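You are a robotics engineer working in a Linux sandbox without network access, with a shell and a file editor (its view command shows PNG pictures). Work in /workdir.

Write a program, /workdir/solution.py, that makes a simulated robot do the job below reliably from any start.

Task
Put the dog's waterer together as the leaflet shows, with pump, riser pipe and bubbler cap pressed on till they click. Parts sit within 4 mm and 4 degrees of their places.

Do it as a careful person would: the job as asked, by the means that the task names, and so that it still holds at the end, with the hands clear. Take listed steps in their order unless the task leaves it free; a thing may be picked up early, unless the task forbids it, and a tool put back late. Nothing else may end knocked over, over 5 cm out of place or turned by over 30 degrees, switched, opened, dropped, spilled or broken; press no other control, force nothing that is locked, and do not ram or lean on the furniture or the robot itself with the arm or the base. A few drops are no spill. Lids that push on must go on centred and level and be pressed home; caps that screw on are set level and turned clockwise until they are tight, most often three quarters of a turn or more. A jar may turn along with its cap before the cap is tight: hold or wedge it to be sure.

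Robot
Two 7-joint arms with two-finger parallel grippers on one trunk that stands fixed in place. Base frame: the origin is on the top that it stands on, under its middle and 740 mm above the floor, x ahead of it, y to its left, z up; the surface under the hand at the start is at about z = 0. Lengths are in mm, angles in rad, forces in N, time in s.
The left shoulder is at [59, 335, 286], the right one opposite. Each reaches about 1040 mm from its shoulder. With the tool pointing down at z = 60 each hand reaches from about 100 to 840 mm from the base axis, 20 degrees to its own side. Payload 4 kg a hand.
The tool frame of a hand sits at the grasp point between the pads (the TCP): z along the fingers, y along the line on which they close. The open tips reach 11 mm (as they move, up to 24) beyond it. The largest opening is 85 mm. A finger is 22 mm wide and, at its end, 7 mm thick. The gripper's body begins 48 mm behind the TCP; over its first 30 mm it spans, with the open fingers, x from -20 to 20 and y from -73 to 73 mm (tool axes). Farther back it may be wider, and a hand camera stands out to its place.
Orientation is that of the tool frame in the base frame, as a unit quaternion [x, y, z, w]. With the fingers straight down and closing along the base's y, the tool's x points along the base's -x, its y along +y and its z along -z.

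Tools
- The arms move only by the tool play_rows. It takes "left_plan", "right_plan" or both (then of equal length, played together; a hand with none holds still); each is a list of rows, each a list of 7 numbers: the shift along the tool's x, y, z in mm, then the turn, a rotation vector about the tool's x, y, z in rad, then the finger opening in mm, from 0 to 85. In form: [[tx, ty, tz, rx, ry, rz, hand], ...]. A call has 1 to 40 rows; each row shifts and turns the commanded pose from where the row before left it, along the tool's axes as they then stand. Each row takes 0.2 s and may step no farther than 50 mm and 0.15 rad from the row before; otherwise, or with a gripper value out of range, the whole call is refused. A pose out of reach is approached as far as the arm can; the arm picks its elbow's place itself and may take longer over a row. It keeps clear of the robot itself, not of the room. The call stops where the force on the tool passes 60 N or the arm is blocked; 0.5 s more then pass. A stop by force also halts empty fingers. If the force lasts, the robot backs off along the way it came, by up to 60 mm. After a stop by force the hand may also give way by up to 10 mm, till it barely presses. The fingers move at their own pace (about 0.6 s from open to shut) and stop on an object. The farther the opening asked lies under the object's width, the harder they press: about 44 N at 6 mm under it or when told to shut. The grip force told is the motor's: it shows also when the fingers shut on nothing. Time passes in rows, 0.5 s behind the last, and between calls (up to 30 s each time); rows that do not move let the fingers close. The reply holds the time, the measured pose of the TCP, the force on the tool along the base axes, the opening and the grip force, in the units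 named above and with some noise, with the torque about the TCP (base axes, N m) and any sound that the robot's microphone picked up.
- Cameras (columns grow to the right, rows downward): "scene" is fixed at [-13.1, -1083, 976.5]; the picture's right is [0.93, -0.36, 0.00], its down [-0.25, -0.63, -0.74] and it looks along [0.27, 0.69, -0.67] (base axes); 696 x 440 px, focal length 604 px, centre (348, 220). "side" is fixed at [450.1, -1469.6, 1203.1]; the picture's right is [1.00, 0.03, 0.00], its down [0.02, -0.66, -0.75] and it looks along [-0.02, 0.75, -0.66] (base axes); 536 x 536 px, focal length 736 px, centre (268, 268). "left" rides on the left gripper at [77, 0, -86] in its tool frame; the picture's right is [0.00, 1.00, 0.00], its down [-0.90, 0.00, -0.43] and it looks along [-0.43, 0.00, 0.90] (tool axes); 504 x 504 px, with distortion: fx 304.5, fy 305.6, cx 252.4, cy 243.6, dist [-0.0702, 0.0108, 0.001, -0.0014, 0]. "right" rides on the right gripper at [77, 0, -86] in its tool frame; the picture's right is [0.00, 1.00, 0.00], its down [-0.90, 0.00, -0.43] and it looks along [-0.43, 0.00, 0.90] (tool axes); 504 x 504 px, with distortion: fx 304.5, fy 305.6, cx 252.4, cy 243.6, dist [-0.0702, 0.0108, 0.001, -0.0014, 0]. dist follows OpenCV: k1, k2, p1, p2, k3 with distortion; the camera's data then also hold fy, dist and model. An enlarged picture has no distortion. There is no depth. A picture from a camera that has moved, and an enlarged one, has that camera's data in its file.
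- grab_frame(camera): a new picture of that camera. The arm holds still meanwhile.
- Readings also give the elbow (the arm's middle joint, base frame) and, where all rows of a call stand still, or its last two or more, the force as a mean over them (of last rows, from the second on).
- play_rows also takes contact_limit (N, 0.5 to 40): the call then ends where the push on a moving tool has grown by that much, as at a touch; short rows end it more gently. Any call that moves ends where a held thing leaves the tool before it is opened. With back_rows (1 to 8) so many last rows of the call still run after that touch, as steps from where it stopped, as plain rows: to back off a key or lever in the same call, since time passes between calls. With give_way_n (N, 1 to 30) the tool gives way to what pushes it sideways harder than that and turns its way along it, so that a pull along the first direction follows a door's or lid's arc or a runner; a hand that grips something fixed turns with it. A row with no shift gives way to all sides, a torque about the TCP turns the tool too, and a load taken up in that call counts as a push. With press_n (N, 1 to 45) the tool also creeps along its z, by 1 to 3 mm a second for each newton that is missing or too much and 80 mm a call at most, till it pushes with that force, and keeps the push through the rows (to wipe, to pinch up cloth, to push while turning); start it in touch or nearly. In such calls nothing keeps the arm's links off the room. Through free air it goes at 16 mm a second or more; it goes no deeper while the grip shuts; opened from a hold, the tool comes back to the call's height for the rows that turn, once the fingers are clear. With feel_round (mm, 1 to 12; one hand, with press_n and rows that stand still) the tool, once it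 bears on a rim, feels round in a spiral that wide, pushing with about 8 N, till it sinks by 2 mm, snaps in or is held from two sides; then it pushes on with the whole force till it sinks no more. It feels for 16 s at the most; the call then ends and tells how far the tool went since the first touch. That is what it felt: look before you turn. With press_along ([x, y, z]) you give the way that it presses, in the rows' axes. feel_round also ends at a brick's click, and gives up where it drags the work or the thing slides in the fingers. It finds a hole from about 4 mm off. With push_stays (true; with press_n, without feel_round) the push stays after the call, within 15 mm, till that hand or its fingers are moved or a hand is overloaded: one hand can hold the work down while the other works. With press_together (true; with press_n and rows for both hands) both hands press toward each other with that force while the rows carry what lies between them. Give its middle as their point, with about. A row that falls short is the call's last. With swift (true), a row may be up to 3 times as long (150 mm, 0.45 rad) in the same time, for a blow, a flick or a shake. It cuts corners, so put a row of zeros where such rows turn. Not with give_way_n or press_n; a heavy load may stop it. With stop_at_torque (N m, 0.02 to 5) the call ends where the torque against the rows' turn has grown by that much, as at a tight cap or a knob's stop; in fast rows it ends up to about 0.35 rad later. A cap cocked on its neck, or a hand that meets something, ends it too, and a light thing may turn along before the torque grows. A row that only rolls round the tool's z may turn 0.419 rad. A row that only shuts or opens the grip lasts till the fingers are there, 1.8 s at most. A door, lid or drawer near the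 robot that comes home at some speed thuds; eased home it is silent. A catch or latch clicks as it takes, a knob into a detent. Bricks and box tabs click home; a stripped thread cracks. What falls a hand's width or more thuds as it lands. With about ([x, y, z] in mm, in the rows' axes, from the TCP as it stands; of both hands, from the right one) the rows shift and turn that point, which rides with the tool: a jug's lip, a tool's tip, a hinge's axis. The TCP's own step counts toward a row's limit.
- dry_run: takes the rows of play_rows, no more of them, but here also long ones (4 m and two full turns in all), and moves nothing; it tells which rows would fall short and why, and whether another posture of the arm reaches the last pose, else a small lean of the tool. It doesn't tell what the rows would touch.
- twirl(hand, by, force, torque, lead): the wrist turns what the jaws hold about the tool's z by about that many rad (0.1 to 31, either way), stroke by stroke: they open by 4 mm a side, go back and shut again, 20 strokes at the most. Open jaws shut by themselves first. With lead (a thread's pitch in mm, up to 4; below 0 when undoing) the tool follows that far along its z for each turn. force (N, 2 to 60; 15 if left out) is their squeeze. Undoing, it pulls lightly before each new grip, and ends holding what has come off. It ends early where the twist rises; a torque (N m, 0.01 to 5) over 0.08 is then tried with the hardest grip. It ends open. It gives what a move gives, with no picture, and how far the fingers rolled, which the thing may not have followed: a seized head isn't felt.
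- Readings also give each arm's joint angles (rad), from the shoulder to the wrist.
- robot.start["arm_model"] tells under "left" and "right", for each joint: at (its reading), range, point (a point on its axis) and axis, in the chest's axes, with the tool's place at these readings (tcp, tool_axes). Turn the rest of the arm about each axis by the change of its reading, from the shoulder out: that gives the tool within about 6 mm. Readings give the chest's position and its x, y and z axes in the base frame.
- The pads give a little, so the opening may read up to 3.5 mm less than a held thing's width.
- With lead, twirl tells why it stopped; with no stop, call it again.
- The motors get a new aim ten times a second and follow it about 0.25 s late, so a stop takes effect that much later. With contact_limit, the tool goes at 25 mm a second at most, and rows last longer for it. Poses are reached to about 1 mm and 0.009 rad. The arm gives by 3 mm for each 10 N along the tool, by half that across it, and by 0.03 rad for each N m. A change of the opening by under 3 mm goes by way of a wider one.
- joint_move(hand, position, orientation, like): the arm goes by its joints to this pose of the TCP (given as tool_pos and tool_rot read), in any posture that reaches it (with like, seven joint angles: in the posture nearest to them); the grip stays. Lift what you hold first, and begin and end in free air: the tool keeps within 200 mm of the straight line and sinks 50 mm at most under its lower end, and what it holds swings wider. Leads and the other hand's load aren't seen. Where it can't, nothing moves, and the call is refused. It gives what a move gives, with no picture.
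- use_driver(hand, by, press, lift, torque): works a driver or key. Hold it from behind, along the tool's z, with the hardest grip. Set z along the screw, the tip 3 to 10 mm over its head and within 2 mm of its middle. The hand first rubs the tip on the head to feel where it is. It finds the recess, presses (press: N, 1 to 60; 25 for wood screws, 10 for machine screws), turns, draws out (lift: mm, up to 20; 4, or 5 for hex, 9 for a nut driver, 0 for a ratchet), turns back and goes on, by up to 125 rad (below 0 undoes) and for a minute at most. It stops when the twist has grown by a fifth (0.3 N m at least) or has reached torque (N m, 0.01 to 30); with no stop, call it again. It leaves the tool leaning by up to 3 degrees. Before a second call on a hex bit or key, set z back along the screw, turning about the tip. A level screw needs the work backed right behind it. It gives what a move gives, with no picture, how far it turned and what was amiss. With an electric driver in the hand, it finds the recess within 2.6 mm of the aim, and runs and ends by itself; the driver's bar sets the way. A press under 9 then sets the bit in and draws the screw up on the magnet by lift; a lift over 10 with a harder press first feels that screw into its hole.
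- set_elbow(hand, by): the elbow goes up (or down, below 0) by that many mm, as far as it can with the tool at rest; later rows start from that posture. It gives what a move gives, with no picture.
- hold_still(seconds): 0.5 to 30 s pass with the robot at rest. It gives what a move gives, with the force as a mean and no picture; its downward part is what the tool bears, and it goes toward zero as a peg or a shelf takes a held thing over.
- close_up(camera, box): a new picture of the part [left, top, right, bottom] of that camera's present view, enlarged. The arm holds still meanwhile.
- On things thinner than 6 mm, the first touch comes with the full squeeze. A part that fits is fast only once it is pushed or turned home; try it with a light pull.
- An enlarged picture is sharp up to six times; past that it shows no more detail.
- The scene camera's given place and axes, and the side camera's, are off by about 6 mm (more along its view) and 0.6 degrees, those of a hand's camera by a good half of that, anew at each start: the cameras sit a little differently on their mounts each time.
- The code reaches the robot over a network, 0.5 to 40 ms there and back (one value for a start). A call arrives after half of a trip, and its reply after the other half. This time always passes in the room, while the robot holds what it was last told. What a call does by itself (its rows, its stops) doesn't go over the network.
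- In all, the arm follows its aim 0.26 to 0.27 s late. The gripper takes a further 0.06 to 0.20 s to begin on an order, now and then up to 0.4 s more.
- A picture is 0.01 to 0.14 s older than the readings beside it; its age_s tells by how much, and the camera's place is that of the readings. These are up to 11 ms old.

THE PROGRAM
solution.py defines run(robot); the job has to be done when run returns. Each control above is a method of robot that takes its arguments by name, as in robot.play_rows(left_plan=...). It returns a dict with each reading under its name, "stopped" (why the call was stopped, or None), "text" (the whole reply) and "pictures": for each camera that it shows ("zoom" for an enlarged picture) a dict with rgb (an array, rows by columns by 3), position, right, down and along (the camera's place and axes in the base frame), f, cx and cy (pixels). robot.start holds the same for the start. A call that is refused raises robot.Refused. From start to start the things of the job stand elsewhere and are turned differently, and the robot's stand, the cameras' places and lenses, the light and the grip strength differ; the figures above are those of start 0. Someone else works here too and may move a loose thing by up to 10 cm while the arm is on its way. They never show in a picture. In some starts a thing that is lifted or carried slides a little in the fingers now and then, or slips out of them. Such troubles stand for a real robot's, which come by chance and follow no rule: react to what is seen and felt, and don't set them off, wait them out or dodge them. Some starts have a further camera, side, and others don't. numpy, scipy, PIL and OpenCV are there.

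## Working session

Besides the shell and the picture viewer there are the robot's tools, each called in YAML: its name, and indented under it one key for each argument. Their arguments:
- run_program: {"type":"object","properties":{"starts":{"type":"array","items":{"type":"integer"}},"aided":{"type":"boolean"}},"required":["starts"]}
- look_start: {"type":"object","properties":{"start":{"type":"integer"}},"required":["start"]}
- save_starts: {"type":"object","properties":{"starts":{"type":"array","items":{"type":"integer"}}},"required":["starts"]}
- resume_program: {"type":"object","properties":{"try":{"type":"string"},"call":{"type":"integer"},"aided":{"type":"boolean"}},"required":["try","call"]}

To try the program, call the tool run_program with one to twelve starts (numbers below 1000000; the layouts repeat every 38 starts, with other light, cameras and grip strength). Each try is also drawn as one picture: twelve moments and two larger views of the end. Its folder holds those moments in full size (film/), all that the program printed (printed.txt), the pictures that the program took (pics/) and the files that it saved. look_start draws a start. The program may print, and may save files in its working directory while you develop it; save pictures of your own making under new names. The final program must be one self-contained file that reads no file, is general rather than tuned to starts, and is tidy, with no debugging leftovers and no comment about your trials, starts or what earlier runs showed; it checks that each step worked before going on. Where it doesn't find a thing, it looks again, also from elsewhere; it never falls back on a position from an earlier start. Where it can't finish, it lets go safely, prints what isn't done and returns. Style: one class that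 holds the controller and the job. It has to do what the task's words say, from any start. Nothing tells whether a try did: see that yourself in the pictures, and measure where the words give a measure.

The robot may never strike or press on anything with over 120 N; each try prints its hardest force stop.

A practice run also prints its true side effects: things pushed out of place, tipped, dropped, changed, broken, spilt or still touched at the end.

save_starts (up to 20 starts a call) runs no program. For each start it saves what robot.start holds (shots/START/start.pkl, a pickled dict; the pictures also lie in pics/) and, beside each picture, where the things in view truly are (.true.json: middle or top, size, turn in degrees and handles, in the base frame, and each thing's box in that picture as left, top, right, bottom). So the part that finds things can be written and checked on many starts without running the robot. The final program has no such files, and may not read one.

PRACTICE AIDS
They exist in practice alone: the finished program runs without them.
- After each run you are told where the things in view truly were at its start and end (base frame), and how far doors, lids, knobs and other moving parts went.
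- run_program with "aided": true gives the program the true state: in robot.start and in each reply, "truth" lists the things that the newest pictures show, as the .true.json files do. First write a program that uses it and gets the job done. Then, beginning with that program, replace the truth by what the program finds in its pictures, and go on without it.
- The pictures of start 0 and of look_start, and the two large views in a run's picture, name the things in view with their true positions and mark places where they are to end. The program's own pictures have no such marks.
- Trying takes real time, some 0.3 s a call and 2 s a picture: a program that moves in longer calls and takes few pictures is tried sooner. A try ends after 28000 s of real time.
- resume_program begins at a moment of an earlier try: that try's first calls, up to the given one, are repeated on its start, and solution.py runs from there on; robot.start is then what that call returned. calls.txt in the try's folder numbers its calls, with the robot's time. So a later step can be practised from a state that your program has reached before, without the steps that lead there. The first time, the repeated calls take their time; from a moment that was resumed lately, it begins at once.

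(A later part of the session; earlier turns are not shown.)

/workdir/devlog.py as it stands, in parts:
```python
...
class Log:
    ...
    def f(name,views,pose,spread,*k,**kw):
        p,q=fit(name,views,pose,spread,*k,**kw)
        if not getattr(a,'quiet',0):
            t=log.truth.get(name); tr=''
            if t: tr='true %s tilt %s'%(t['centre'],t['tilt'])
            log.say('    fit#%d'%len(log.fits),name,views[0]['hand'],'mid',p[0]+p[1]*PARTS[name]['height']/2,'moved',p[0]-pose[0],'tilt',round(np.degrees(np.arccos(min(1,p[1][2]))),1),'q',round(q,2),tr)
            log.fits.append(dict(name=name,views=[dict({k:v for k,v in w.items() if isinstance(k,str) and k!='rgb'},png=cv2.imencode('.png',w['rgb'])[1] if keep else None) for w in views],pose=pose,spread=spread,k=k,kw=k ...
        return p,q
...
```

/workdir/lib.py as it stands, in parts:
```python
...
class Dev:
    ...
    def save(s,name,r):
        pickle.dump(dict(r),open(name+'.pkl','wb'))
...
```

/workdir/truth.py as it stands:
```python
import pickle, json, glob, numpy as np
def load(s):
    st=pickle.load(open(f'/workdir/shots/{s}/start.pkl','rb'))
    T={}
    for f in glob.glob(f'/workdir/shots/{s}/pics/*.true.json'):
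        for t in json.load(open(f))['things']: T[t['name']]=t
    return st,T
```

View /workdir/runs/038_start324/film.png

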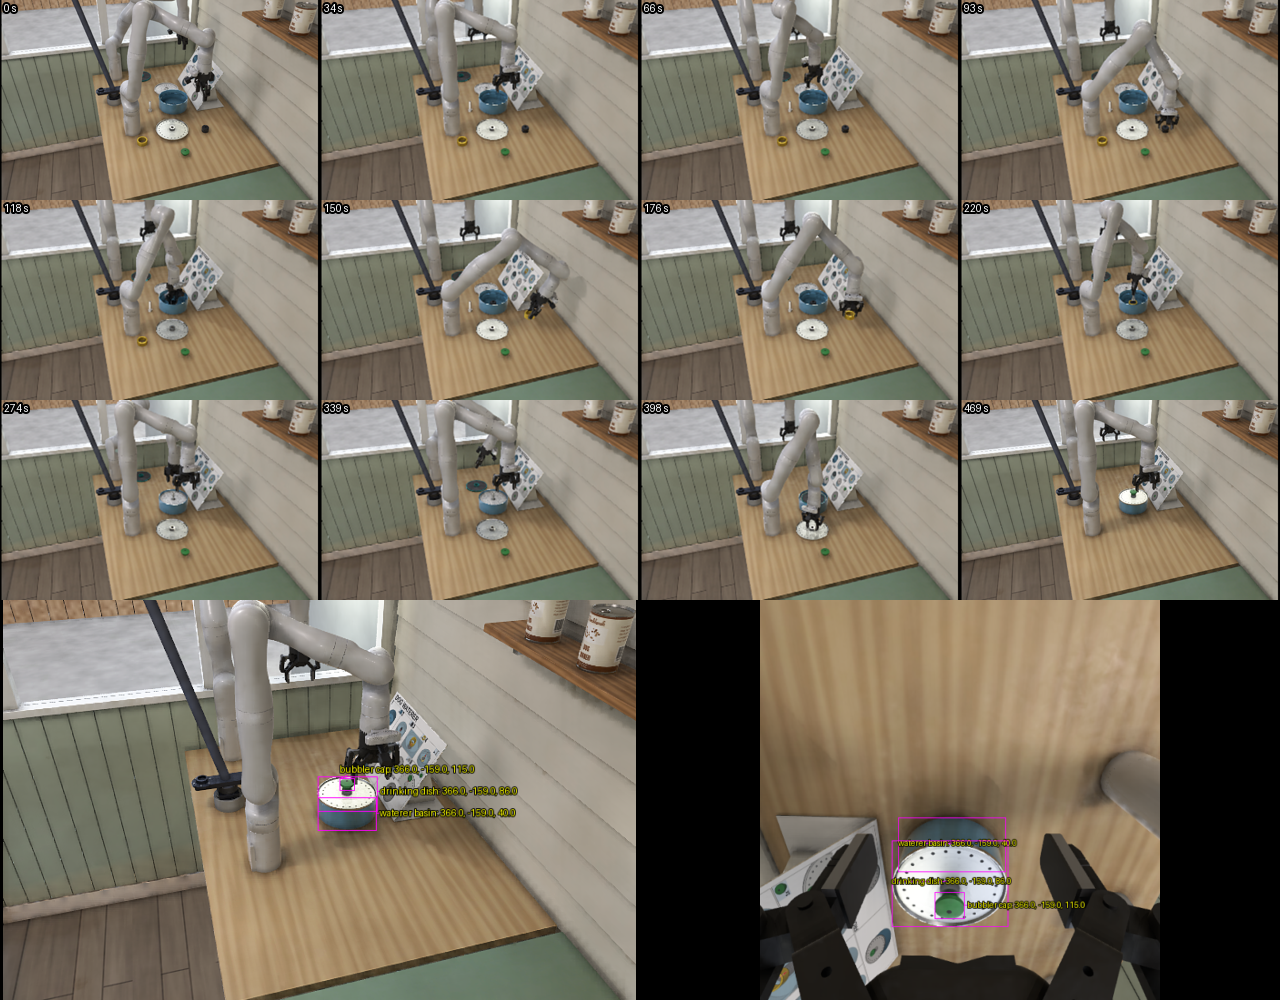

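```bash
cd /workdir; for f in 213_zoom 217_zoom 221_zoom 228_left 232_left 237_left 242_left; do echo $f; python -c "
import json;d=json.load(open('runs/038_start324/pics/$f.json'));print({k:d[k] for k in d if k in('position','right','down','along','age_s','time_s')})"; done; cat devlog.py; cat dev_d.py; cat kin.py | head -60; cat mont.py; cat off.py
```

```text
213_zoom
{'position': [430.7, -118.4, 271.9], 'right': [0.4971, -0.8676, 0.0059], 'down': [-0.7842, -0.4464, 0.431], 'along': [-0.3713, -0.2189, -0.9024], 'age_s': 0.024}
217_zoom
{'position': [329.4, 340.3, 198.7], 'right': [0.4985, -0.8669, -0.0008], 'down': [-0.6898, -0.3972, 0.6054], 'along': [-0.5251, -0.3012, -0.796], 'age_s': 0.026}
221_zoom
{'position': [331.4, 340.0, 102.9], 'right': [0.4978, -0.8673, 0.0044], 'down': [-0.6878, -0.3916, 0.6112], 'along': [-0.5284, -0.3072, -0.7915], 'age_s': 0.034}
228_left
{'position': [247.5, 339.0, 376.4], 'right': [1.0, -0.0016, -0.0039], 'down': [0.0003, -0.9014, 0.433], 'along': [-0.0042, -0.433, -0.9014], 'age_s': 0.023}
232_left
{'position': [450.9, 338.0, 406.3], 'right': [0.3439, -0.939, 0.0022], 'down': [-0.8465, -0.3089, 0.4336], 'along': [-0.4065, -0.151, -0.9011], 'age_s': 0.043}
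237_left
{'position': [201.3, 173.9, 254.0], 'right': [-0.6439, -0.7651, 0.0019], 'down': [-0.6215, 0.5244, 0.5819], 'along': [-0.4463, 0.3736, -0.8132], 'age_s': 0.03}
242_left
{'position': [289.7, 279.6, 255.8], 'right': [-0.6427, -0.7661, -0.0046], 'down': [-0.627, 0.5224, 0.5779], 'along': [-0.4404, 0.3742, -0.8161], 'age_s': 0.053}

import time, pickle
NAMES={'waterer basin':'basin','waterer pump':'pump','riser pipe':'pipe','foam ring':'ring','filter tray':'tray','carbon filter':'filter','drinking dish':'dish','bubbler cap':'cap'}
np.set_printoptions(precision=2,suppress=True,linewidth=200)
class Log:
    def __init__(s,robot): s.r=robot; s.start=robot.start; s.Refused=robot.Refused; s.n=0; s.f=open('log.txt','w'); s.full=open('full.txt','w'); s.truth={}
    def say(s,*x): print(*x,file=s.f,flush=True)
    def __getattr__(s,k):
        def call(**kw):
            s.n+=1
            try: r=getattr(s.r,k)(**kw)
            except s.Refused as e: s.say(s.n,k,'REFUSED',e); raise
            h=kw.get('hand') or kw.get('camera') or ('left' if 'left_plan' in kw else 'right')
            print(s.n,k,r['text'],file=s.full,flush=True)
            for t in r.get('truth') or []: s.truth[NAMES.get(t['name'],'leaflet')]=t
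            o={a:b for a,b in kw.items() if a not in('hand','camera','position','orientation','like','left_plan','right_plan','box')}
            rows=np.array(kw.get(h+'_plan',[[0]*7]))
            if h+'_tool_pos' in r and k!='grab_frame':
                extra=[(a,str(b)[:130].replace('the force on the tool changed by as much as was asked','TOUCH')[:40 if 'changed by' in str(b) else 130]) for a,b in r.items() if not a.startswith(('left','right','chest','stopped in')) and a not in('text','pictures','time_s','truth') and b]
                if len(rows)>1 or k!='play_rows' or rows[:,:6].any() or extra: s.say(s.n,k[:5],h[0],len(rows),o or '','t',r['time_s'],r[h+'_tool_pos'],'F',r.get(h+'_mean force') or r[h+'_wrist_force'],'op',r[h+'_opening'],r[h+'_grip_force'],'ez',round(r[h+'_elbow'][2]),extra or '')
            return r
        return call
def instrument(a,log,keep=True):
    fit=a.fit; log.fits=[]
    def f(name,views,pose,spread,*k,**kw):
        p,q=fit(name,views,pose,spread,*k,**kw)
        if not getattr(a,'quiet',0):
            t=log.truth.get(name); tr=''
            if t: tr='true %s tilt %s'%(t['centre'],t['tilt'])
            log.say('    fit#%d'%len(log.fits),name,views[0]['hand'],'mid',p[0]+p[1]*PARTS[name]['height']/2,'moved',p[0]-pose[0],'tilt',round(np.degrees(np.arccos(min(1,p[1][2]))),1),'q',round(q,2),tr)
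            log.fits.append(dict(name=name,views=[dict({k:v for k,v in w.items() if isinstance(k,str) and k!='rgb'},png=cv2.imencode('.png',w['rgb'])[1] if keep else None) for w in views],pose=pose,spread=spread,k=k,kw=kw,result=p,mount={h:m.copy() for h,m in a.mount.items()}))
        return p,q
    a.fit=f
    sm=a.solve_mount
    def g(*k):
        a.quiet=1; q=sm(*k); a.quiet=0; log.say('    mount',k[0],a.mount[k[0]]*[1,1,1,1e3,1e3,1e3],'q',round(q,2),a.place['basin'][0]); return q
    a.solve_mount=g
def from_truth(a,start):
    for t in start['truth']:
        if t['name'] in NAMES: a.place[NAMES[t['name']]]=(np.array([*t['centre'][:2],0.]),UP)
        else:
            th=np.radians(t['yaw']+90); a.leaflet=np.array([t['centre'][0]-96.5*np.cos(th),t['centre'][1]-96.5*np.sin(th),th])

import builtins
INJECT=0
def run(robot):
    log=Log(robot); a=Assembler(log); instrument(a,log); shots=[]
    rng=np.random.default_rng(int(abs(robot.start['left_tool_pos'][0]*1000+robot.start['right_tool_pos'][1]*77))+int(np.asarray(robot.start['pictures']['scene']['rgb']).sum()))
    def say(*x,**k):
        if 'file' in k: return builtins.print(*x,**k)
        log.say('PRINT',*x); builtins.print(' '.join(map(str,x)).replace('hand was stopped: stopped in row','')[:80])
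    globals()['print']=say
    cm=a.colour_map
    def colour_map(v):
        if 'tag' not in v:
            v['tag']=(['L1','R2','R1']+['more']*999)[len(shots)]
            shots.append(dict({k:w for k,w in v.items() if k!='rgb' and isinstance(k,str)},png=cv2.imencode('.png',v['rgb'])[1],truth=dict(log.truth),mount={h:m.copy() for h,m in a.mount.items()},done=list(a.done),place=dict(a.place),leaflet=a.leaflet)); log.say('    shot',len(shots)-1)
        return cm(v)
    a.colour_map=colour_map
    fd=a.find
    def find(n,*k):
        a.quiet=1; p=fd(n,*k); a.quiet=0; t=log.truth.get(n,{}); log.say('    find',n,p and (a.middle(n,p),p[1]),'true',t.get('centre'),t.get('tilt')); return p
    a.find=find
    idf=a.identify
    def identify(n,views,guesses):
        a.quiet=1; q,p=idf(n,views,guesses); a.quiet=0; log.say('    identify',n,round(q,2),p and (a.middle(n,p),p[1])); return q,p
    a.identify=identify
    rc=a.recover
    def recover(n):
        t=None; n0=log.n
        if 'truth' in robot.start: log.grab_frame(camera='scene'); t=log.truth[n]; log.say('RECOVER',n,t['centre'],t['tilt'])
        try: rc(n)
        finally:
            p=a.place.get(n); say(' ',n,'found',p and (a.middle(n,p).round().astype(int).tolist(),round(np.degrees(np.arccos(min(1,p[1][2]))))),'true',t and ([int(v) for v in t['centre']],t['tilt']),'calls',n0,log.n)
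    a.recover=recover
    cg=a.choose_grip
    def choose_grip(n,**k):
        g=cg(n,**k)
        if not g: say('  no grip',k['tight'])
        else:
            b,o,c=g; gap=a.best_way(c[2],c[3],a.hand_balls(o),[n],True)[0]
            if gap<0 or b!=PARTS[n]['bands'][0]: say('  grip',b,o,c[1],'gap %.1f lean %.0f'%(gap,np.degrees(a.lean_of(c[3]))))
        return g
    a.choose_grip=choose_grip
    ins=a.install
    wrong=set(rng.choice(ORDER,2,replace=False)) if INJECT<0 else ()
    def install(n):
        log.say('=====',n)
        if n in wrong:
            real=a.place['basin'][0].copy(); ca=a.carry
            def c2(position,axes):
                a.carry=ca; th=rng.uniform(0,6.3); d=rng.uniform(15,90)*np.array([np.cos(th),np.sin(th),0]); a.shift_assembly(d); say('WRONG',n,d.round()); return ca(position+d,axes)
            a.carry=c2
        ins(n)
    a.install=install
    play=a.play; plan={n:int(rng.random()<INJECT*(1 if PARTS[n]['radius']<50 else .5)) for n in ORDER}; carry=a.carry
    if INJECT==2: plan={n:3*(n=='pipe') for n in ORDER}; globals()['ORDER']=ORDER[:3]; sn_=a.snapped; a.snapped=lambda n:sn_(n if n in ORDER else 'pipe')
    def carry_(position,axes):
        n=a.held['name']
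        if not plan[n]: return carry(position,axes)
        plan[n]-=1; phase=[1]
        def drop(hand,rows,**o):
            if len(rows)<4 or len(rows)>36: return play(hand,rows,**o)
            if phase[0]: phase[0]-=1; return play(hand,rows,**o)
            rows=[list(map(float,r)) for r in rows]; f=rng.uniform(0.55,1); i=int(f*(len(rows)-1))
            if INJECT==2:
                p,R=a.pose(hand); D=[]
                for r in rows: p=p+R@r[:3]; R=R@a.turn(r[3:6]); D.append(np.hypot(*(p-a.place['basin'][0])[:2]))
                i=int(np.argmin(np.abs(np.array(D)-rng.uniform(48,70))))+1; rows=rows[:i]
            R_=[r+[a.opening[hand]] for r in rows[:i]]+[r+[min(85,a.held['width']+20)] for r in (rows[i:]+[[0.]*6]*4)[:4]]
            tw=rng.normal(0,.035,2)*(1 if PARTS[n]['radius']<50 else .3)
            for r in R_[-6:]:
                if np.linalg.norm(r[3:6])<.09: r[3]+=float(np.clip(tw[0],-.04,.04)); r[4]+=float(np.clip(tw[1],-.04,.04))
            a.command('play_rows',**{hand+'_plan':R_[:40]}); play(hand,[np.zeros(6)]*3); raise RuntimeError('INJECTED %.2f'%f)
        a.play=drop
        try: carry(position,axes)
        finally: a.play=play
    a.carry=carry_
    try: a.work(); say(' '.join(s[:2] for s in a.sounds),'calls',log.n)
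    finally: pickle.dump(log.fits,open('fits.pkl','wb')); pickle.dump(shots,open('shots.pkl','wb'))
from off import *
import sys
class Refused(Exception): pass
class Kin:
    Refused=Refused
    def __init__(s,st): s.start=st; s.st={k:v for k,v in st.items() if k not in('pictures','arm_model')}; s.st['stopped']=None; s.worst=(99,''); s.bad=[]
    def note(s,h,poses,tag):
        a=s.a; b=a.hand_balls(a.opening[h]); ign=[s.target]
        if a.held and a.held['hand']==h and 'pose' in a.held and tag=='rows' and a.opening[h]<a.held['width']: b=a.load_balls()
        if tag=='swing' and not a.held: ign=[]
        near=[np.hypot(*(p-a.place['basin'][0])[:2])<45 for p,R in poses]
        if all(near): ign+=['basin',*a.done]
        g=a.pose_clearance(poses,b,ign)
        if g<s.worst[0]: s.worst=(round(g,1),tag,s.target,h,np.round(poses[-1][0]).tolist())
        if s.target and tag=='rows' and not all(a.within_reach(h,*p) for p in poses): s.bad.append(('reach',s.target,np.round(poses[-1][0]).tolist()))
    def put(s,h,p,R):
        s.st=dict(s.st); s.st[h+'_tool_pos']=p; s.st[h+'_tool_rot']=Rotation.from_matrix(R).as_quat(); s.st[h+'_mean force']=[0,0,0]
        return s.st
    def play_rows(s,left_plan=None,right_plan=None,contact_limit=None):
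        h='left' if left_plan else 'right'; p,R=np.array(s.st[h+'_tool_pos'],float),Rotation.from_quat(s.st[h+'_tool_rot']).as_matrix(); poses=[]
        for r in left_plan or right_plan:
            assert np.linalg.norm(r[:3])<=50 and np.linalg.norm(r[3:6])<=.15,r
            p=p+R@r[:3]; R=R@s.a.turn(r[3:6]); poses.append((p,R))
        s.put(h,p,R); s.st[h+'_opening']=max(r[6],s.a.held['width'] if s.a.held and s.a.held['hand']==h else 0)
        if np.abs(np.array(left_plan or right_plan)[:,:6]).any():
            s.note(h,poses,'rows'); q=s.a.posture(h,p,R)
            if q is None: s.target and s.bad.append(('ik',s.target,np.round(p).tolist()))
            else: s.st[h+'_joint angles']=q
        return s.st
    def joint_move(s,hand,position,orientation,like):
        q0=np.array(s.st[hand+'_joint angles']); q1=np.array(like)
        s.note(hand,[s.a.forward(hand,q0+t*(q1-q0))[:2] for t in np.linspace(0,1,30)],'swing')
        s.put(hand,np.array(position),Rotation.from_quat(orientation).as_matrix()); s.st[hand+'_joint angles']=q1; s.swings+=1; return s.st
def make(sn):
    a0,tr,_=setup(sn); k=Kin(a0.robot.start); a=Assembler(k); k.a=a; k.target=''; k.swing_all=True; k.swings=0; k.downs=[]
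    a.leaflet=tr['leaflet']; a.place={n:(tr[n],UP) for n in PARTS}
    a.look=lambda *x,**y:dict(eye=0,axes=0,tool=0); a.fit=lambda n,v,p,*x,**y:(p,1.0); a.solve_mount=lambda *x:1.0
    a.outline=lambda *x:[range(99)]; a.search=lambda *x,**y:None; a.recover=lambda n:None
    def push(n,h):
        a.go(h,a.pose(h)[0]-UP*(a.held_pose()[0][2]-PARTS[n]['seat'])); a.sounds+=['snap']*PARTS[n]['clicks']; return True
    a.push_home=push
    ins=a.install; sd=a.set_down
    def install(n): k.target=n; ins(n)
    def set_down(*x): k.downs.append(k.target); return sd(*x)
    a.install=install; a.set_down=set_down
    return a,k,tr
if __name__=='__main__':
    import io,contextlib
    for sn in (map(int,sys.argv[1:]) if sys.argv[1:] else range(38)):
        a,k,tr=make(sn); t=time.time(); f=io.StringIO()
        with contextlib.redirect_stdout(f): a.work()
        out=[l for l in f.getvalue().splitlines() if not l.lower().startswith(('done','the waterer'))]
        if out or k.bad or k.downs or k.worst[0]<8 or len(a.done)<7: print(sn,len(a.done),k.worst,k.downs,k.bad[:2],out[:2],k.swings,round(time.time()-t))
import sys,cv2,numpy as np
def mont(files,out,cols=3,size=504,flip=True):
    a=[]
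    for f in files:
        x=cv2.imread(f); 
        if x is None: x=np.zeros((size,size,3),np.uint8)
        x=cv2.resize(x,(size,size),interpolation=cv2.INTER_AREA)
        if flip: x=x[::-1,::-1].copy()
        cv2.putText(x,f.split('/')[-1][:-4],(5,18),0,0.55,(0,0,255),1); a.append(x)
    while len(a)%cols: a.append(a[0]*0)
    cv2.imwrite(out,np.vstack([np.hstack(a[i:i+cols]) for i in range(0,len(a),cols)]))
if __name__=='__main__':
    mont([sys.argv[1]+'/'+n+'.png' for n in sys.argv[3:]],sys.argv[2])
import glob, pickle, numpy as np, cv2, time
from truth import load
np.set_printoptions(precision=2,suppress=True,linewidth=220)
exec(''.join(open(f).read() for f in sorted(glob.glob('/workdir/src/*.py'))))
NAMES={'waterer basin':'basin','waterer pump':'pump','riser pipe':'pipe','foam ring':'ring','filter tray':'tray','carbon filter':'filter','drinking dish':'dish','bubbler cap':'cap'}
class Fake:
    def __init__(s,st): s.start=st
def setup(s,run=None):
    st,T=load(s%38); a=Assembler(Fake(st)); tr={NAMES[n]:np.array([*t['centre'][:2],0.]) for n,t in T.items() if n in NAMES}
    t=T['dog waterer leaflet']; th=np.radians(t['yaw']+90); tr['leaflet']=np.array([t['centre'][0]-96.5*np.cos(th),t['centre'][1]-96.5*np.sin(th),th])
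    V={}
    if run:
        for n,p in pickle.load(open(f'/workdir/runs/{run}_start{s}/data.pkl','rb')).items():
            v=a.view_of(p); v.update(hand=p['hand'],tool=p['pose'],opening=p['opening']); V[n]=v
    return a,tr,V
def overlay(a,name,pose,view,among=(),im=None,col=(0,0,255)):
    im=view['rgb'][:,:,::-1].copy() if im is None else im
    for u in a.project(view,a.outline(name,pose,view,among)[0]): cv2.circle(im,(int(round(u[0]*16)),int(round(u[1]*16))),16,col,-1,cv2.LINE_AA,4)
    return im
def sheet(ims,cols=3,size=504,out='/workdir/v/a.png'):
    ims=[cv2.resize(i,(size,size),interpolation=cv2.INTER_AREA) for i in ims]
    while len(ims)%cols: ims.append(ims[0]*0)
    cv2.imwrite(out,np.vstack([np.hstack(ims[i:i+cols]) for i in range(0,len(ims),cols)]))
def fits(run):
    F=pickle.load(open(glob.glob(f'/workdir/runs/{run}/fits.pkl')[0],'rb'))
    for f in F:
        for v in f['views']:
            if v.get('png') is not None: v['rgb']=cv2.imdecode(v['png'],1)
    return F
def blank():
    return Assembler(Fake(load(0)[0]))
def show(run,items,cols=3,size=504,mark=True):
    F=fits(run); a=blank(); ims=[]
    for it in items:
        i,k=it if isinstance(it,tuple) else (it,0); f=F[i]; a.mount=f['mount']; v=f['views'][k]
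        im=overlay(a,f['name'],f['result'],v,f['kw'].get('among',())) if mark else v['rgb'][:,:,::-1].copy()
        cv2.putText(im,f"{i} {f['name']}",(5,25),0,.8,(0,255,255),2); ims.append(im)
    sheet(ims,cols,size)
def shots(run):
    S=pickle.load(open(f'/workdir/runs/{run}/shots.pkl','rb'))
    for v in S: v['rgb']=cv2.imdecode(v['png'],1)
    return S
def surveys():
    out=[]
    for s in (0,9,18,30):
        a,tr,V=setup(s,'009'); out.append((f'009_{s}',a,tr,[V[k] for k in ('L1','R2','R1')]))
    for f in sorted(glob.glob('/workdir/runs/*/shots.pkl')):
        run=f.split('/')[-2]; s=int(run.split('start')[1]); S=[v for v in shots(run) if v['tag'] in ('L1','R2','R1')][:3]
        if len(S)==3: a,tr,_=setup(s); out.append((run,a,tr,S))
    return out
def drops(pat='*'):
    D=[]
    for f in sorted(glob.glob(f'/workdir/runs/{pat}/drops.pkl')):
        for d in pickle.load(open(f,'rb')):
            d['run']=f.split('/')[-2]
            for v in d['views']: v['rgb']=cv2.imdecode(v['png'],1)
            D.append(d)
    return D
```

```bash
cd /workdir; python -c "
from PIL import Image
fs=['221_zoom','228_left','232_left','237_left','242_left','000_side']
im=Image.new('RGB',(1512,1008))
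for i,f in enumerate(fs):
    im.paste(Image.open('runs/038_start324/pics/'+f+'.png').convert('RGB').resize((504,504)),(504*(i%3),504*(i//3)))
im.save('v/m324.png')"
```

```text
(no output)
```

View /workdir/v/m324.png

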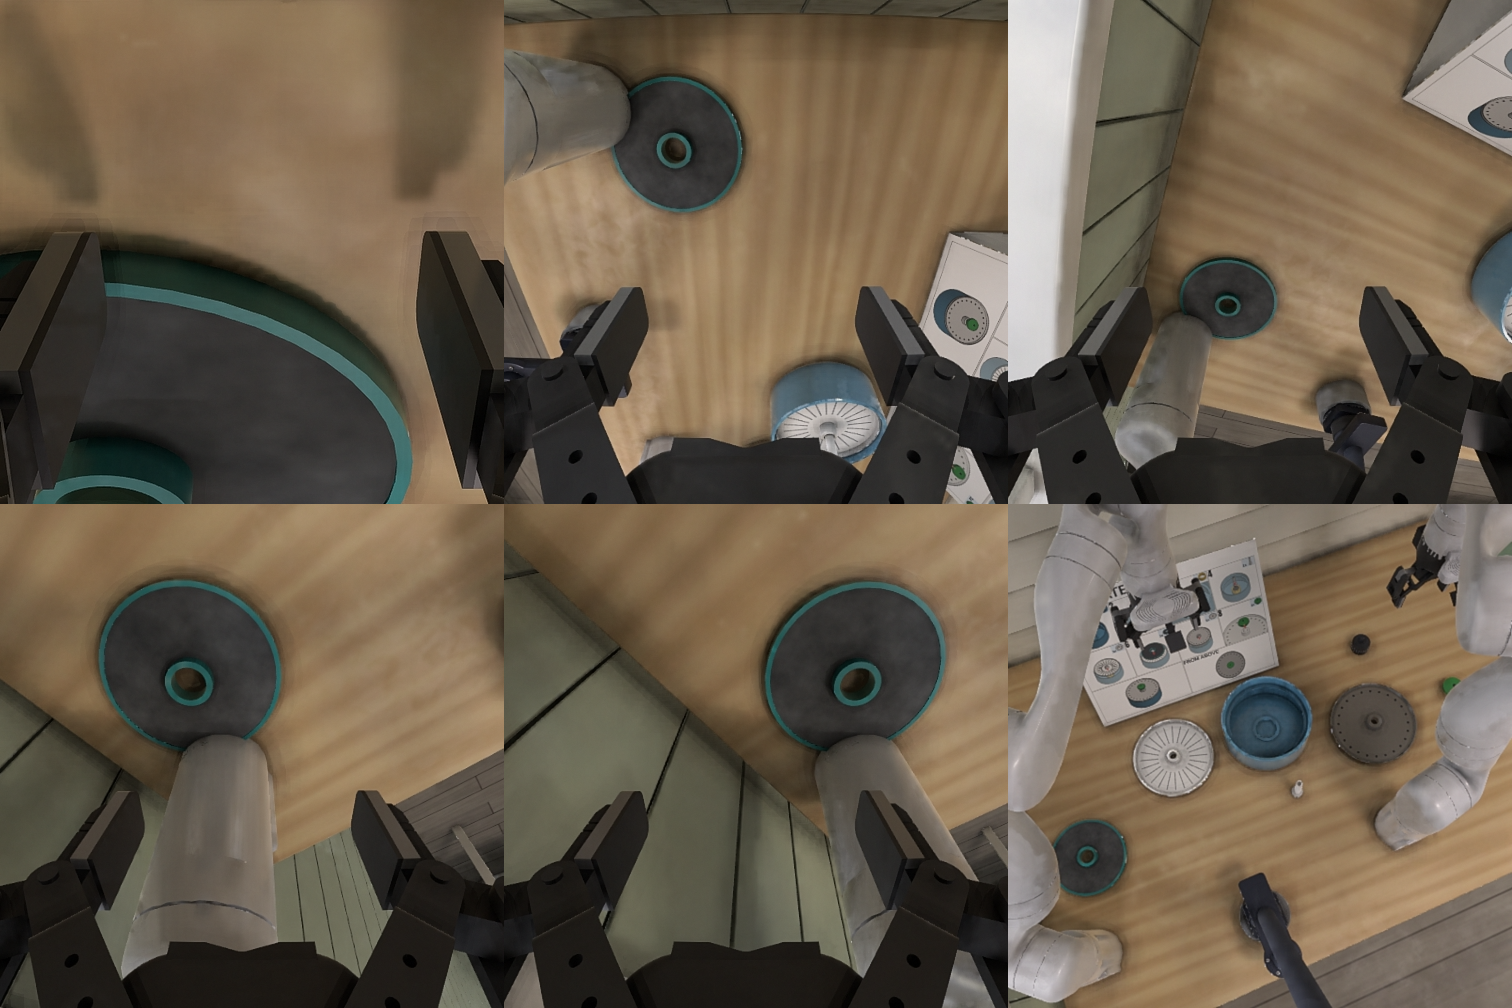

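```bash
cd /workdir; cp solution.py old/solution_final_038.py; mkdir -p old/src_e; cp src/*.py old/src_e/; cat > solution.py <<'EOF'
import cv2, numpy as np, pickle
def run(robot):
    print(robot.start["text"])
    pickle.dump({k:v for k,v in robot.start.items() if k!='pictures'},open('st.pkl','wb'))
    for c in ("scene","side","left"):
        try:
            p=robot.grab_frame(camera=c)["pictures"][c]
        except Exception as e: print(e)
EOF
```

```text
(no output)
```

resume_program:
  try: "038_start324"
  call: 198

```text
start 324: the program ran to its end; ended at 298 s after 3 calls; force stops 0; side effects: none; picture: runs/039_start324/film.png
truly, at the start (base frame, mm): waterer basin middle [366.0, -159.0, 40.0], turned -94.0 degrees; foam ring middle [91.0, -444.0, 12.0], turned 8.0 degrees; filter tray middle [385.0, 54.0, 10.0], turned -2.0 degrees; carbon filter middle [249.0, 291.0, 9.0], turned 119.0 degrees; drinking dish middle [286.0, -386.0, 12.0], turned -81.0 degrees; waterer pump middle [473.0, -444.0, 21.0], turned 35.0 degrees; riser pipe middle [208.0, -164.0, 38.0], turned 146.0 degrees; bubbler cap middle [293.0, -589.0, 13.0], turned 24.0 degrees; dog waterer leaflet middle [602.0, -40.0, 133.0], turned -91.0 degrees
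truly, at the end (base frame, mm): waterer basin middle [366.0, -159.0, 40.0], turned -94.0 degrees; filter tray middle [366.0, -159.0, 68.0], turned -22.0 degrees; carbon filter middle [153.0, 282.0, 9.0], turned 119.0 degrees; drinking dish middle [286.0, -386.0, 12.0], turned -81.0 degrees; riser pipe middle [366.0, -159.0, 76.0], turned 117.0 degrees; bubbler cap middle [293.0, -589.0, 13.0], turned 24.0 degrees
time_s: 297.8
left_tool_pos: [241.2, 264.2, 277.4]
left_tool_rot: [0.787, 0.617, -0.003, -0.009]
left_wrist_force: [0.3, 0.1, 0.1]
left_moment: [0.0, -0.03, 0.02]
left_opening: 85.3
left_grip_force: 0.1
left_joint angles: [0.319, -0.232, -0.019, 2.155, 0.0, 1.236, -1.669]
left_elbow: [-29.0, 366.0, 693.6]
right_tool_pos: [350.0, -399.7, 289.4]
right_tool_rot: [-0.707, 0.707, 0.001, 0.001]
right_wrist_force: [-0.4, -0.2, 0.0]
right_moment: [-0.02, 0.01, -0.02]
right_opening: 85.3
right_grip_force: 0.0
right_joint angles: [-0.112, 0.003, 0.129, 1.915, -0.002, 1.223, -1.328]
right_elbow: [61.5, -335.3, 708.2]
the left upper arm leant on something, up to 66 N
chest position: [0.1, -0.3, 285.7]
chest axes: [[1.0, -0.0001, 0.0003], [0.0001, 1.0, 0.001], [-0.0003, -0.001, 1.0]]
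hardest press of base, trunk or arm so far: 65 N
stops so far: 1
stopped (left hand): the arm was blocked (upper arm on something outside); the commanded pose is now the measured one
```

View /workdir/runs/039_start324/film.png

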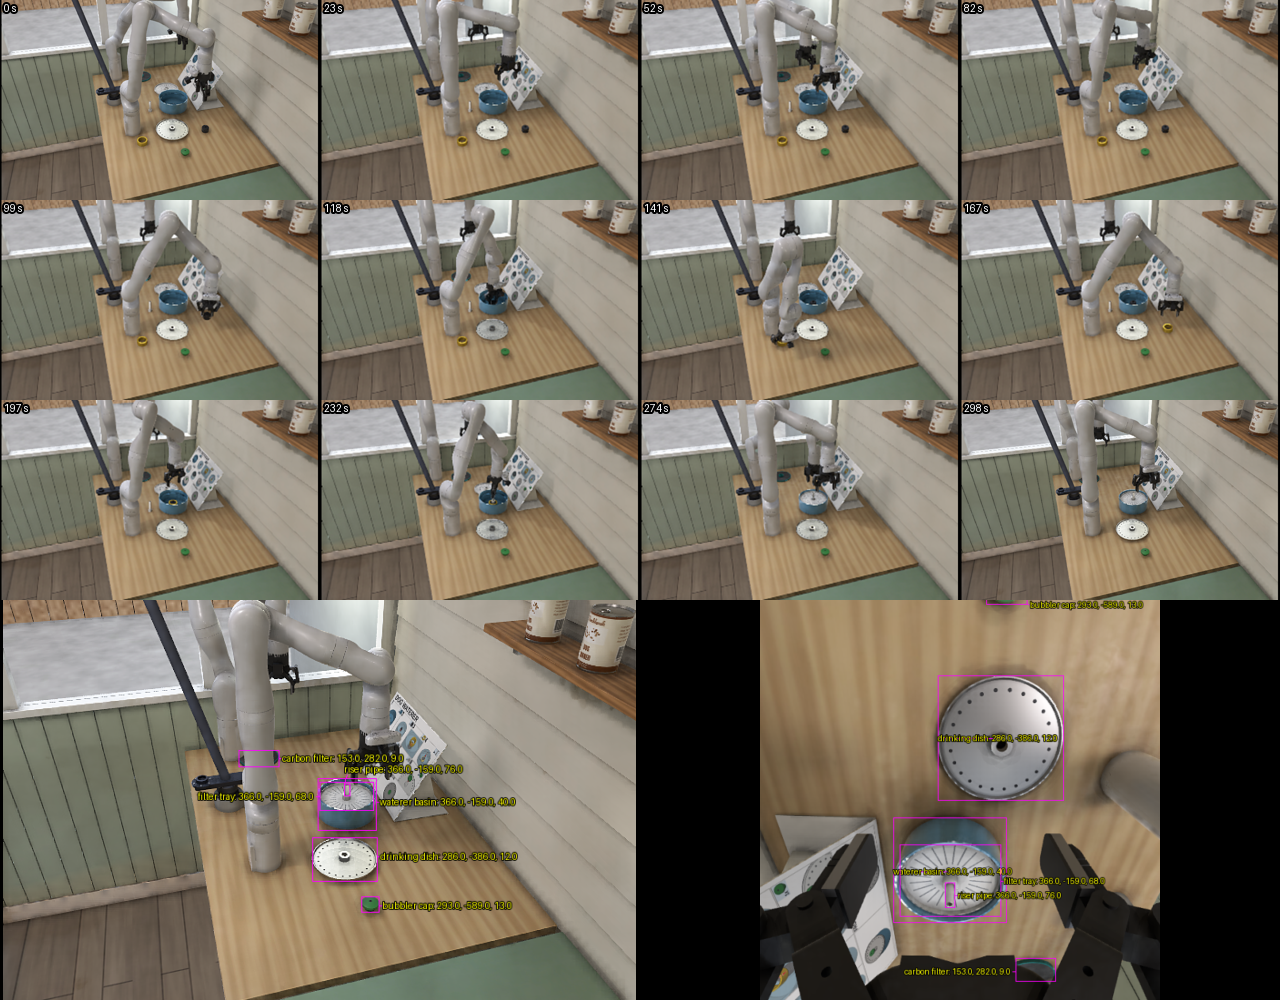

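```bash
cd /workdir; cp old/solution_final_038.py solution.py; ls runs/039_start324 runs/039_start324/pics; python -c "
from PIL import Image
import glob
fs=sorted(glob.glob('runs/039_start324/pics/*s[ci][ed]*.png'))[-2:]
print(fs)
im=Image.new('RGB',(1392+804,880))
a=Image.open(fs[0]).convert('RGB'); im.paste(a.resize((1392,880)),(0,0))
a=Image.open(fs[1]).convert('RGB'); im.paste(a.resize((804,804)),(1392,0))
im.save('v/m324b.png')"; cat runs/039_start324/pics/*side.json | head -40
```

```text
runs/039_start324:
calls.txt
film
film.png
pics
printed.txt
solution.py
st.pkl

runs/039_start324/pics:
231_scene.json
231_scene.png
232_side.json
232_side.png
233_left.json
233_left.png
['runs/039_start324/pics/231_scene.png', 'runs/039_start324/pics/232_side.png']
{"position": [-15.1, 26.6, 1141.4], "right": [-0.391, -0.9204, 0.0], "down": [-0.879, 0.3735, -0.2965], "along": [0.2729, -0.1159, -0.955], "f": 574.5, "cx": 268.0, "cy": 268.0, "age_s": 0.103}
```

View /workdir/v/m324b.png

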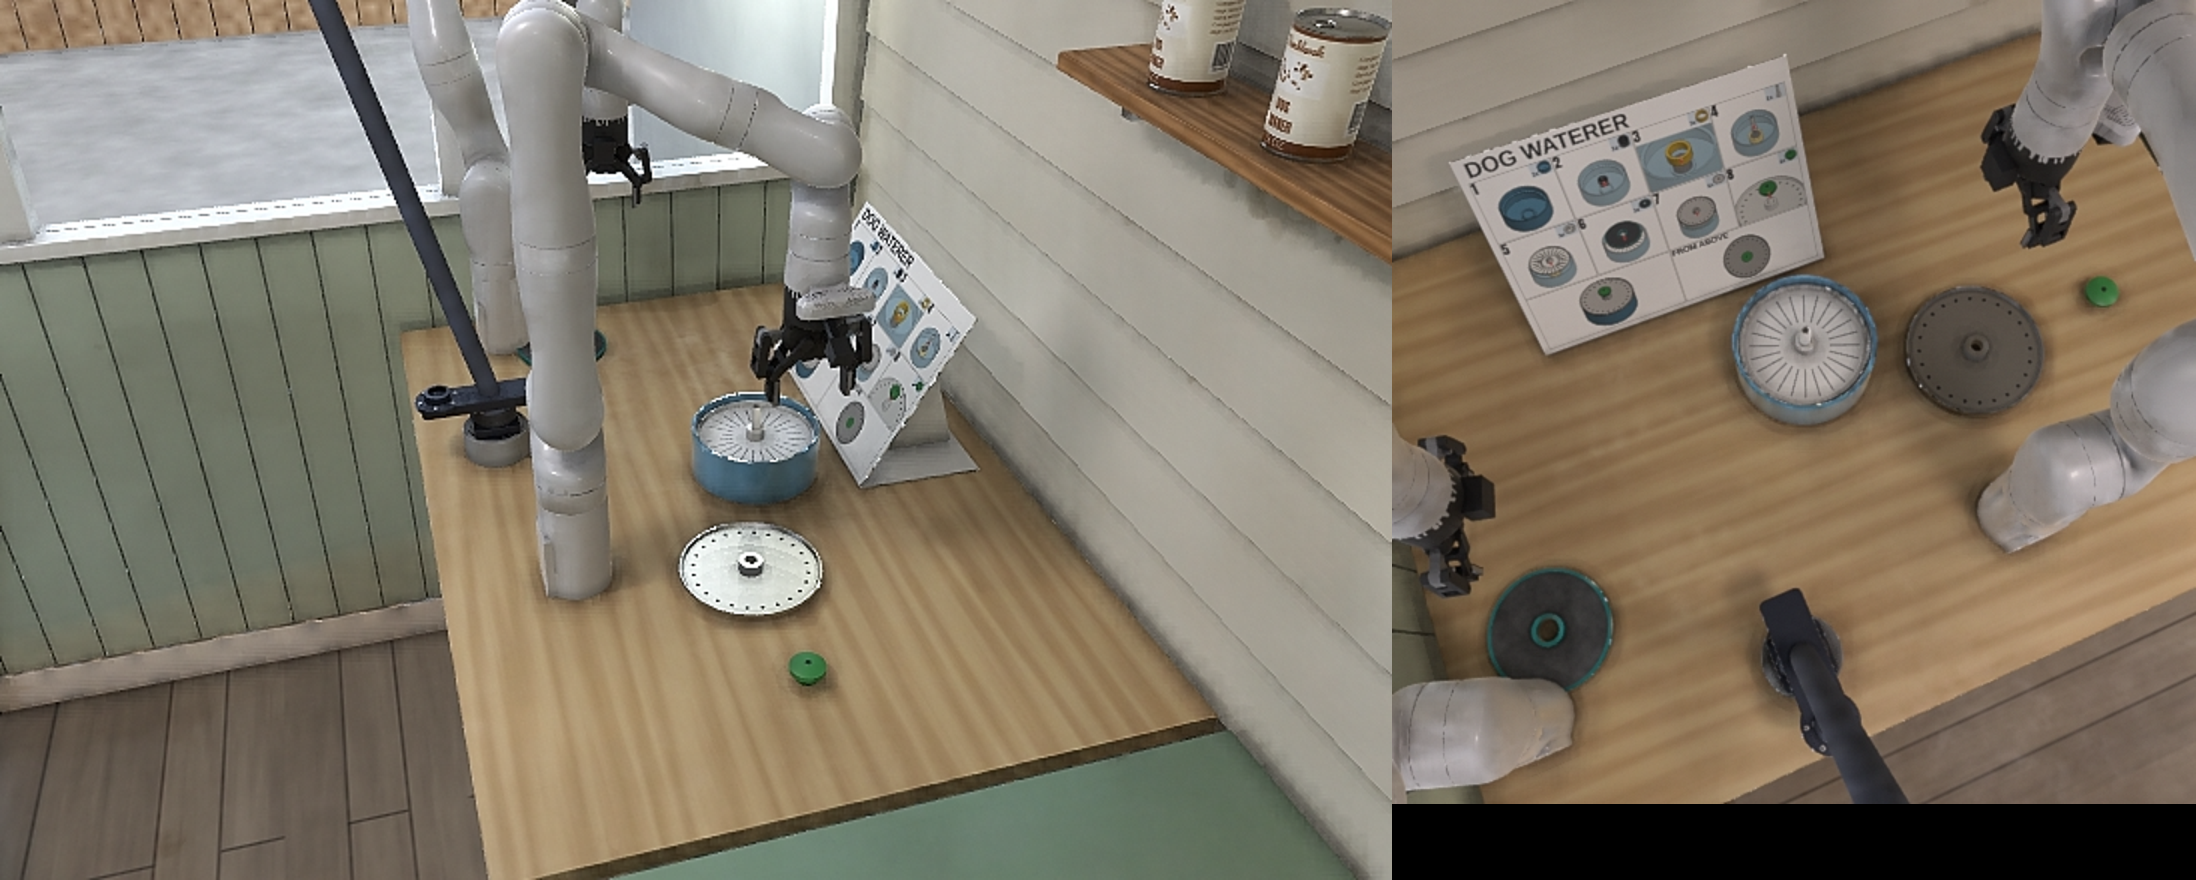

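```bash
cd /workdir; ls runs/*/full.txt | wc -l; grep -l "leant\|hardest press" runs/*/full.txt; grep -h "leant" runs/*/full.txt | sort | uniq -c | sort -rn | head -20; grep -h "hardest" runs/*/full.txt | sort | uniq -c | sort -rn | head; cat runs/039_start324/st.pkl | python -c "
import pickle,sys; d=pickle.load(sys.stdin.buffer); print({k:v for k,v in d.items() if k not in ('text','arm_model')}); print(d.get('arm_model'))"
```

```text
93
runs/022_start37/full.txt
      1 the right forearm leant on something, up to 5 N
{'stopped': 'stopped (left hand): the arm was blocked (upper arm on something outside); the commanded pose is now the measured one', 'time_s': 297.8, 'left_tool_pos': [241.2, 264.2, 277.4], 'left_tool_rot': [0.787, 0.617, -0.003, -0.009], 'left_wrist_force': [0.3, 0.1, 0.1], 'left_moment': [0.0, -0.03, 0.02], 'left_opening': 85.3, 'left_grip_force': 0.1, 'left_joint angles': [0.319, -0.232, -0.019, 2.155, 0.0, 1.236, -1.669], 'left_elbow': [-29.0, 366.0, 693.6], 'right_tool_pos': [350.0, -399.7, 289.4], 'right_tool_rot': [-0.707, 0.707, 0.001, 0.001], 'right_wrist_force': [-0.4, -0.2, 0.0], 'right_moment': [-0.02, 0.01, -0.02], 'right_opening': 85.3, 'right_grip_force': 0.0, 'right_joint angles': [-0.112, 0.003, 0.129, 1.915, -0.002, 1.223, -1.328], 'right_elbow': [61.5, -335.3, 708.2], 'the left upper arm leant on something, up to 66 N': '', 'chest position': [0.1, -0.3, 285.7], 'chest axes': [[1.0, -0.0001, 0.0003], [0.0001, 1.0, 0.001], [-0.0003, -0.001, 1.0]], 'hardest press of base, trunk or arm so far': '65 N', 'stops so far': 1, 'stopped (left hand)': 'the arm was blocked (upper arm on something outside); the commanded pose is now the measured one'}
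{'left': {'at': [0.70703, 0.54315, -0.01641, 0.92677, 0.00838, 1.67168, 2.42095], 'range': [[-3.05433, 3.05433], [-2.19911, 2.19911], [-3.05433, 3.05433], [0.03491, 2.53073], [-3.05433, 3.05433], [-2.04204, 2.04204], [-3.05433, 3.05433]], 'point': [[60.0, 330.0, -128.3], [63.5, 334.1, 0.0], [150.3, 268.3, 180.1], [228.8, 192.9, 360.3], [380.4, 51.3, 381.3], [459.5, -18.3, 392.0], [459.4, -18.5, 224.5]], 'axis': [[0.0, 0.0, -1.0], [0.6496, 0.7603, 0.0], [0.393, -0.3358, 0.856], [0.6602, 0.7511, -0.0085], [0.7478, -0.6562, 0.1007], [0.6596, 0.7516, 0.0], [0.0, -0.0001, -1.0]], 'slides': [False, False, False, False, False, False, False], 'tcp': [459.4, -18.5, 82.5], 'tool_axes': [[-1.0, -0.0004, 0.0], [-0.0003, 1.0, -0.0001], [0.0, -0.0001, -1.0]]}, 'right': {'at': [0.21555, 0.2166, 0.76655, 1.72613, -0.15708, 1.26152, -2.55377], 'range': [[-3.05433, 3.05433], [-2.19911, 2.19911], [-3.05433, 3.05433], [0.03491, 2.53073], [-3.05433, 3.05433], [-2.04204, 2.04204], [-3.05433, 3.05433]], 'point': [[60.0, -330.0, -128.3], [61.1, -335.3, 0.0], [106.7, -331.8, 205.5], [154.1, -316.7, 410.0], [322.6, -421.4, 345.7], [406.7, -477.1, 313.5], [406.9, -477.0, 146.0]], 'axis': [[0.0, 0.0, 1.0], [-0.2138, 0.9769, 0.0], [-0.21, -0.046, -0.9766], [0.5077, 0.8485, -0.1491], [-0.793, 0.5279, 0.3041], [0.5542, 0.8324, 0.0], [-0.0003, 0.0002, 1.0]], 'slides': [False, False, False, False, False, False, False], 'tcp': [406.9, -477.1, 4.0], 'tool_axes': [[-1.0, -0.0004, -0.0003], [-0.0004, 1.0, -0.0002], [0.0003, -0.0002, -1.0]]}}
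```

```bash
cd /workdir; python - <<'EOF'
import glob,re,numpy as np
rows=[]
for f in sorted(glob.glob('runs/*/full.txt')):
    t=open(f).read()
    E=np.array([eval(m) for m in re.findall(r'left_elbow: (\[.*?\])',t)])
    R=np.array([eval(m) for m in re.findall(r'right_elbow: (\[.*?\])',t)])
    if len(E): rows.append((f.split('/')[1],E[E[:,1].argmax()],E[E[:,0].argmin()],R[R[:,0].argmin()],R[R[:,1].argmin()]))
rows.sort(key=lambda r:-r[1][1])
for r in rows[:25]: print(*r)
print(len(rows))
print(sorted([(r[3][0],r[0]) for r in rows])[:5])
EOF
cat truth.py; ls shots | tr '\n' ' '; ls shots/20 shots/20/pics
```

```text
018_start4 [221.  458.  655.6] [  6.3 296.8 702.9] [  58.4 -334.4  708. ] [ 337.1 -452.3  578.4]
021_start29 [201.6 452.4 663.8] [ 31.6 341.7 706.9] [   6.9 -372.8  700.7] [ 179.  -455.6  669.4]
020_start14 [240.9 451.1 644.4] [  2.5 308.4 702.1] [ -12.2 -398.2  695. ] [ 247.2 -409.8  652.8]
019_start14 [241.6 449.3 647. ] [ 30.6 338.5 706.9] [  56.1 -351.5  706.3] [ 247.4 -407.1  654.2]
036_start204 [244.5 449.  644.5] [ 31.2 335.3 704.5] [ -12.3 -407.6  693.8] [ -12.3 -407.6  693.8]
036_start110 [ 43.8 431.8 695.6] [ 31.6 339.2 703. ] [  56.8 -337.6  707.4] [ 301.3 -485.3  589.7]
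018_start6 [321.  426.  605.1] [ 28.9 335.3 708.7] [  58.8 -334.4  705.4] [ 244.6 -424.1  653.9]
020_start8 [264.3 425.1 643.6] [ 29.4 336.8 705.6] [ 4.000e-01 -3.541e+02  7.024e+02] [ 216.1 -475.8  648.1]
026_start105 [351.6 423.8 574.7] [ 30.9 336.1 705.6] [  57.1 -337.6  706.7] [ 246.4 -458.3  642. ]
025_start105 [335.6 423.4 590.7] [ 31.1 336.4 704.4] [  57.7 -337.8  705.3] [ 246.4 -458.3  642. ]
020_start23 [303.1 422.6 614.9] [ 29.7 339.8 706.8] [ -10.1 -399.1  695.1] [  -6.2 -401.6  691.5]
036_start274 [261.7 421.9 643.6] [ 31.4 335.3 708.8] [ -14.5 -345.1  702.9] [ 300.  -551.4  556.2]
036_start257 [351.9 421.3 573.8] [ 33.3 338.1 705. ] [  60.4 -334.3  706.7] [ 259.5 -433.3  640.9]
021_start32 [262.8 414.2 644.7] [ 28.  339.3 706.2] [  60.4 -338.3  707. ] [ 262.3 -429.4  639.6]
026_start108 [261.4 414.  647.7] [ 30.  339.2 704.5] [  59.  -336.2  709.4] [ 262.  -432.8  639.9]
025_start108 [261.3 410.3 647.8] [ 16.1 396.7 698.5] [  59.5 -335.2  708.2] [ 264.4 -428.8  641.7]
028_start110 [ 46.6 408.6 699.8] [ 29.9 338.9 705.9] [  28.6 -367.9  705.9] [ 302.6 -485.9  591.2]
023_start2 [339.5 402.2 592.6] [ 30.3 341.3 704.2] [  56.1 -336.4  707.2] [ 195.4 -492.3  650.3]
019_start15 [324.8 401.6 604.4] [ 32.2 340.6 709.1] [  60.  -337.   707.5] [ 232.4 -423.9  656.9]
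025_start106 [286.7 400.3 631.5] [ 29.9 336.6 706. ] [  59.7 -334.   708.2] [ 159.2 -535.7  639.4]
036_start106 [285.4 399.4 632.4] [ 30.6 340.9 706.9] [  57.3 -335.4  704.5] [ 306.2 -544.2  556.1]
010_start0 [330.2 399.3 605.5] [ 32.4 338.5 704.9] [  58.5 -336.2  707.1] [ 330.4 -446.4  588.3]
018_start2 [340.6 398.9 591.8] [ 31.5 340.8 703.4] [  57.9 -334.4  709.3] [ 243.7 -502.2  621.9]
025_start107 [325.7 398.8 607. ] [ 31.  342.7 704.8] [  57.4 -336.5  706.9] [ 203.  -475.9  655.6]
026_start107 [320.9 398.8 606.3] [ 31.1 339.5 704.7] [ -23.7 -365.5  694. ] [ 201.7 -477.8  655.1]
93
[(np.float64(-144.3), '019_start13'), (np.float64(-141.3), '027_start15'), (np.float64(-140.5), '026_start106'), (np.float64(-66.9), '021_start27'), (np.float64(-39.3), '021_start24')]
import pickle, json, glob, numpy as np
def load(s):
    st=pickle.load(open(f'/workdir/shots/{s}/start.pkl','rb'))
    T={}
    for f in glob.glob(f'/workdir/shots/{s}/pics/*.true.json'):
        for t in json.load(open(f))['things']: T[t['name']]=t
    return st,T
0 1 10 11 110 12 13 14 15 16 17 18 19 2 20 200 201 202 203 204 205 206 207 208 209 21 210 211 212 213 214 215 216 217 218 219 22 220 221 222 223 224 225 226 227 228 229 23 230 231 232 233 234 235 236 237 238 239 24 240 241 242 243 244 245 246 247 248 249 25 250 251 252 253 254 255 256 257 258 259 26 260 261 262 263 264 265 266 267 268 269 27 270 271 272 273 274 275 276 277 278 28 29 3 30 31 32 33 34 35 36 37 4 5 6 7 8 9 shots/20:
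pics
start.pkl

shots/20/pics:
000_left.json
000_left.png
000_left.true.json
000_right.json
000_right.png
000_right.true.json
000_scene.json
000_scene.png
000_scene.true.json
000_side.json
000_side.png
000_side.true.json
```

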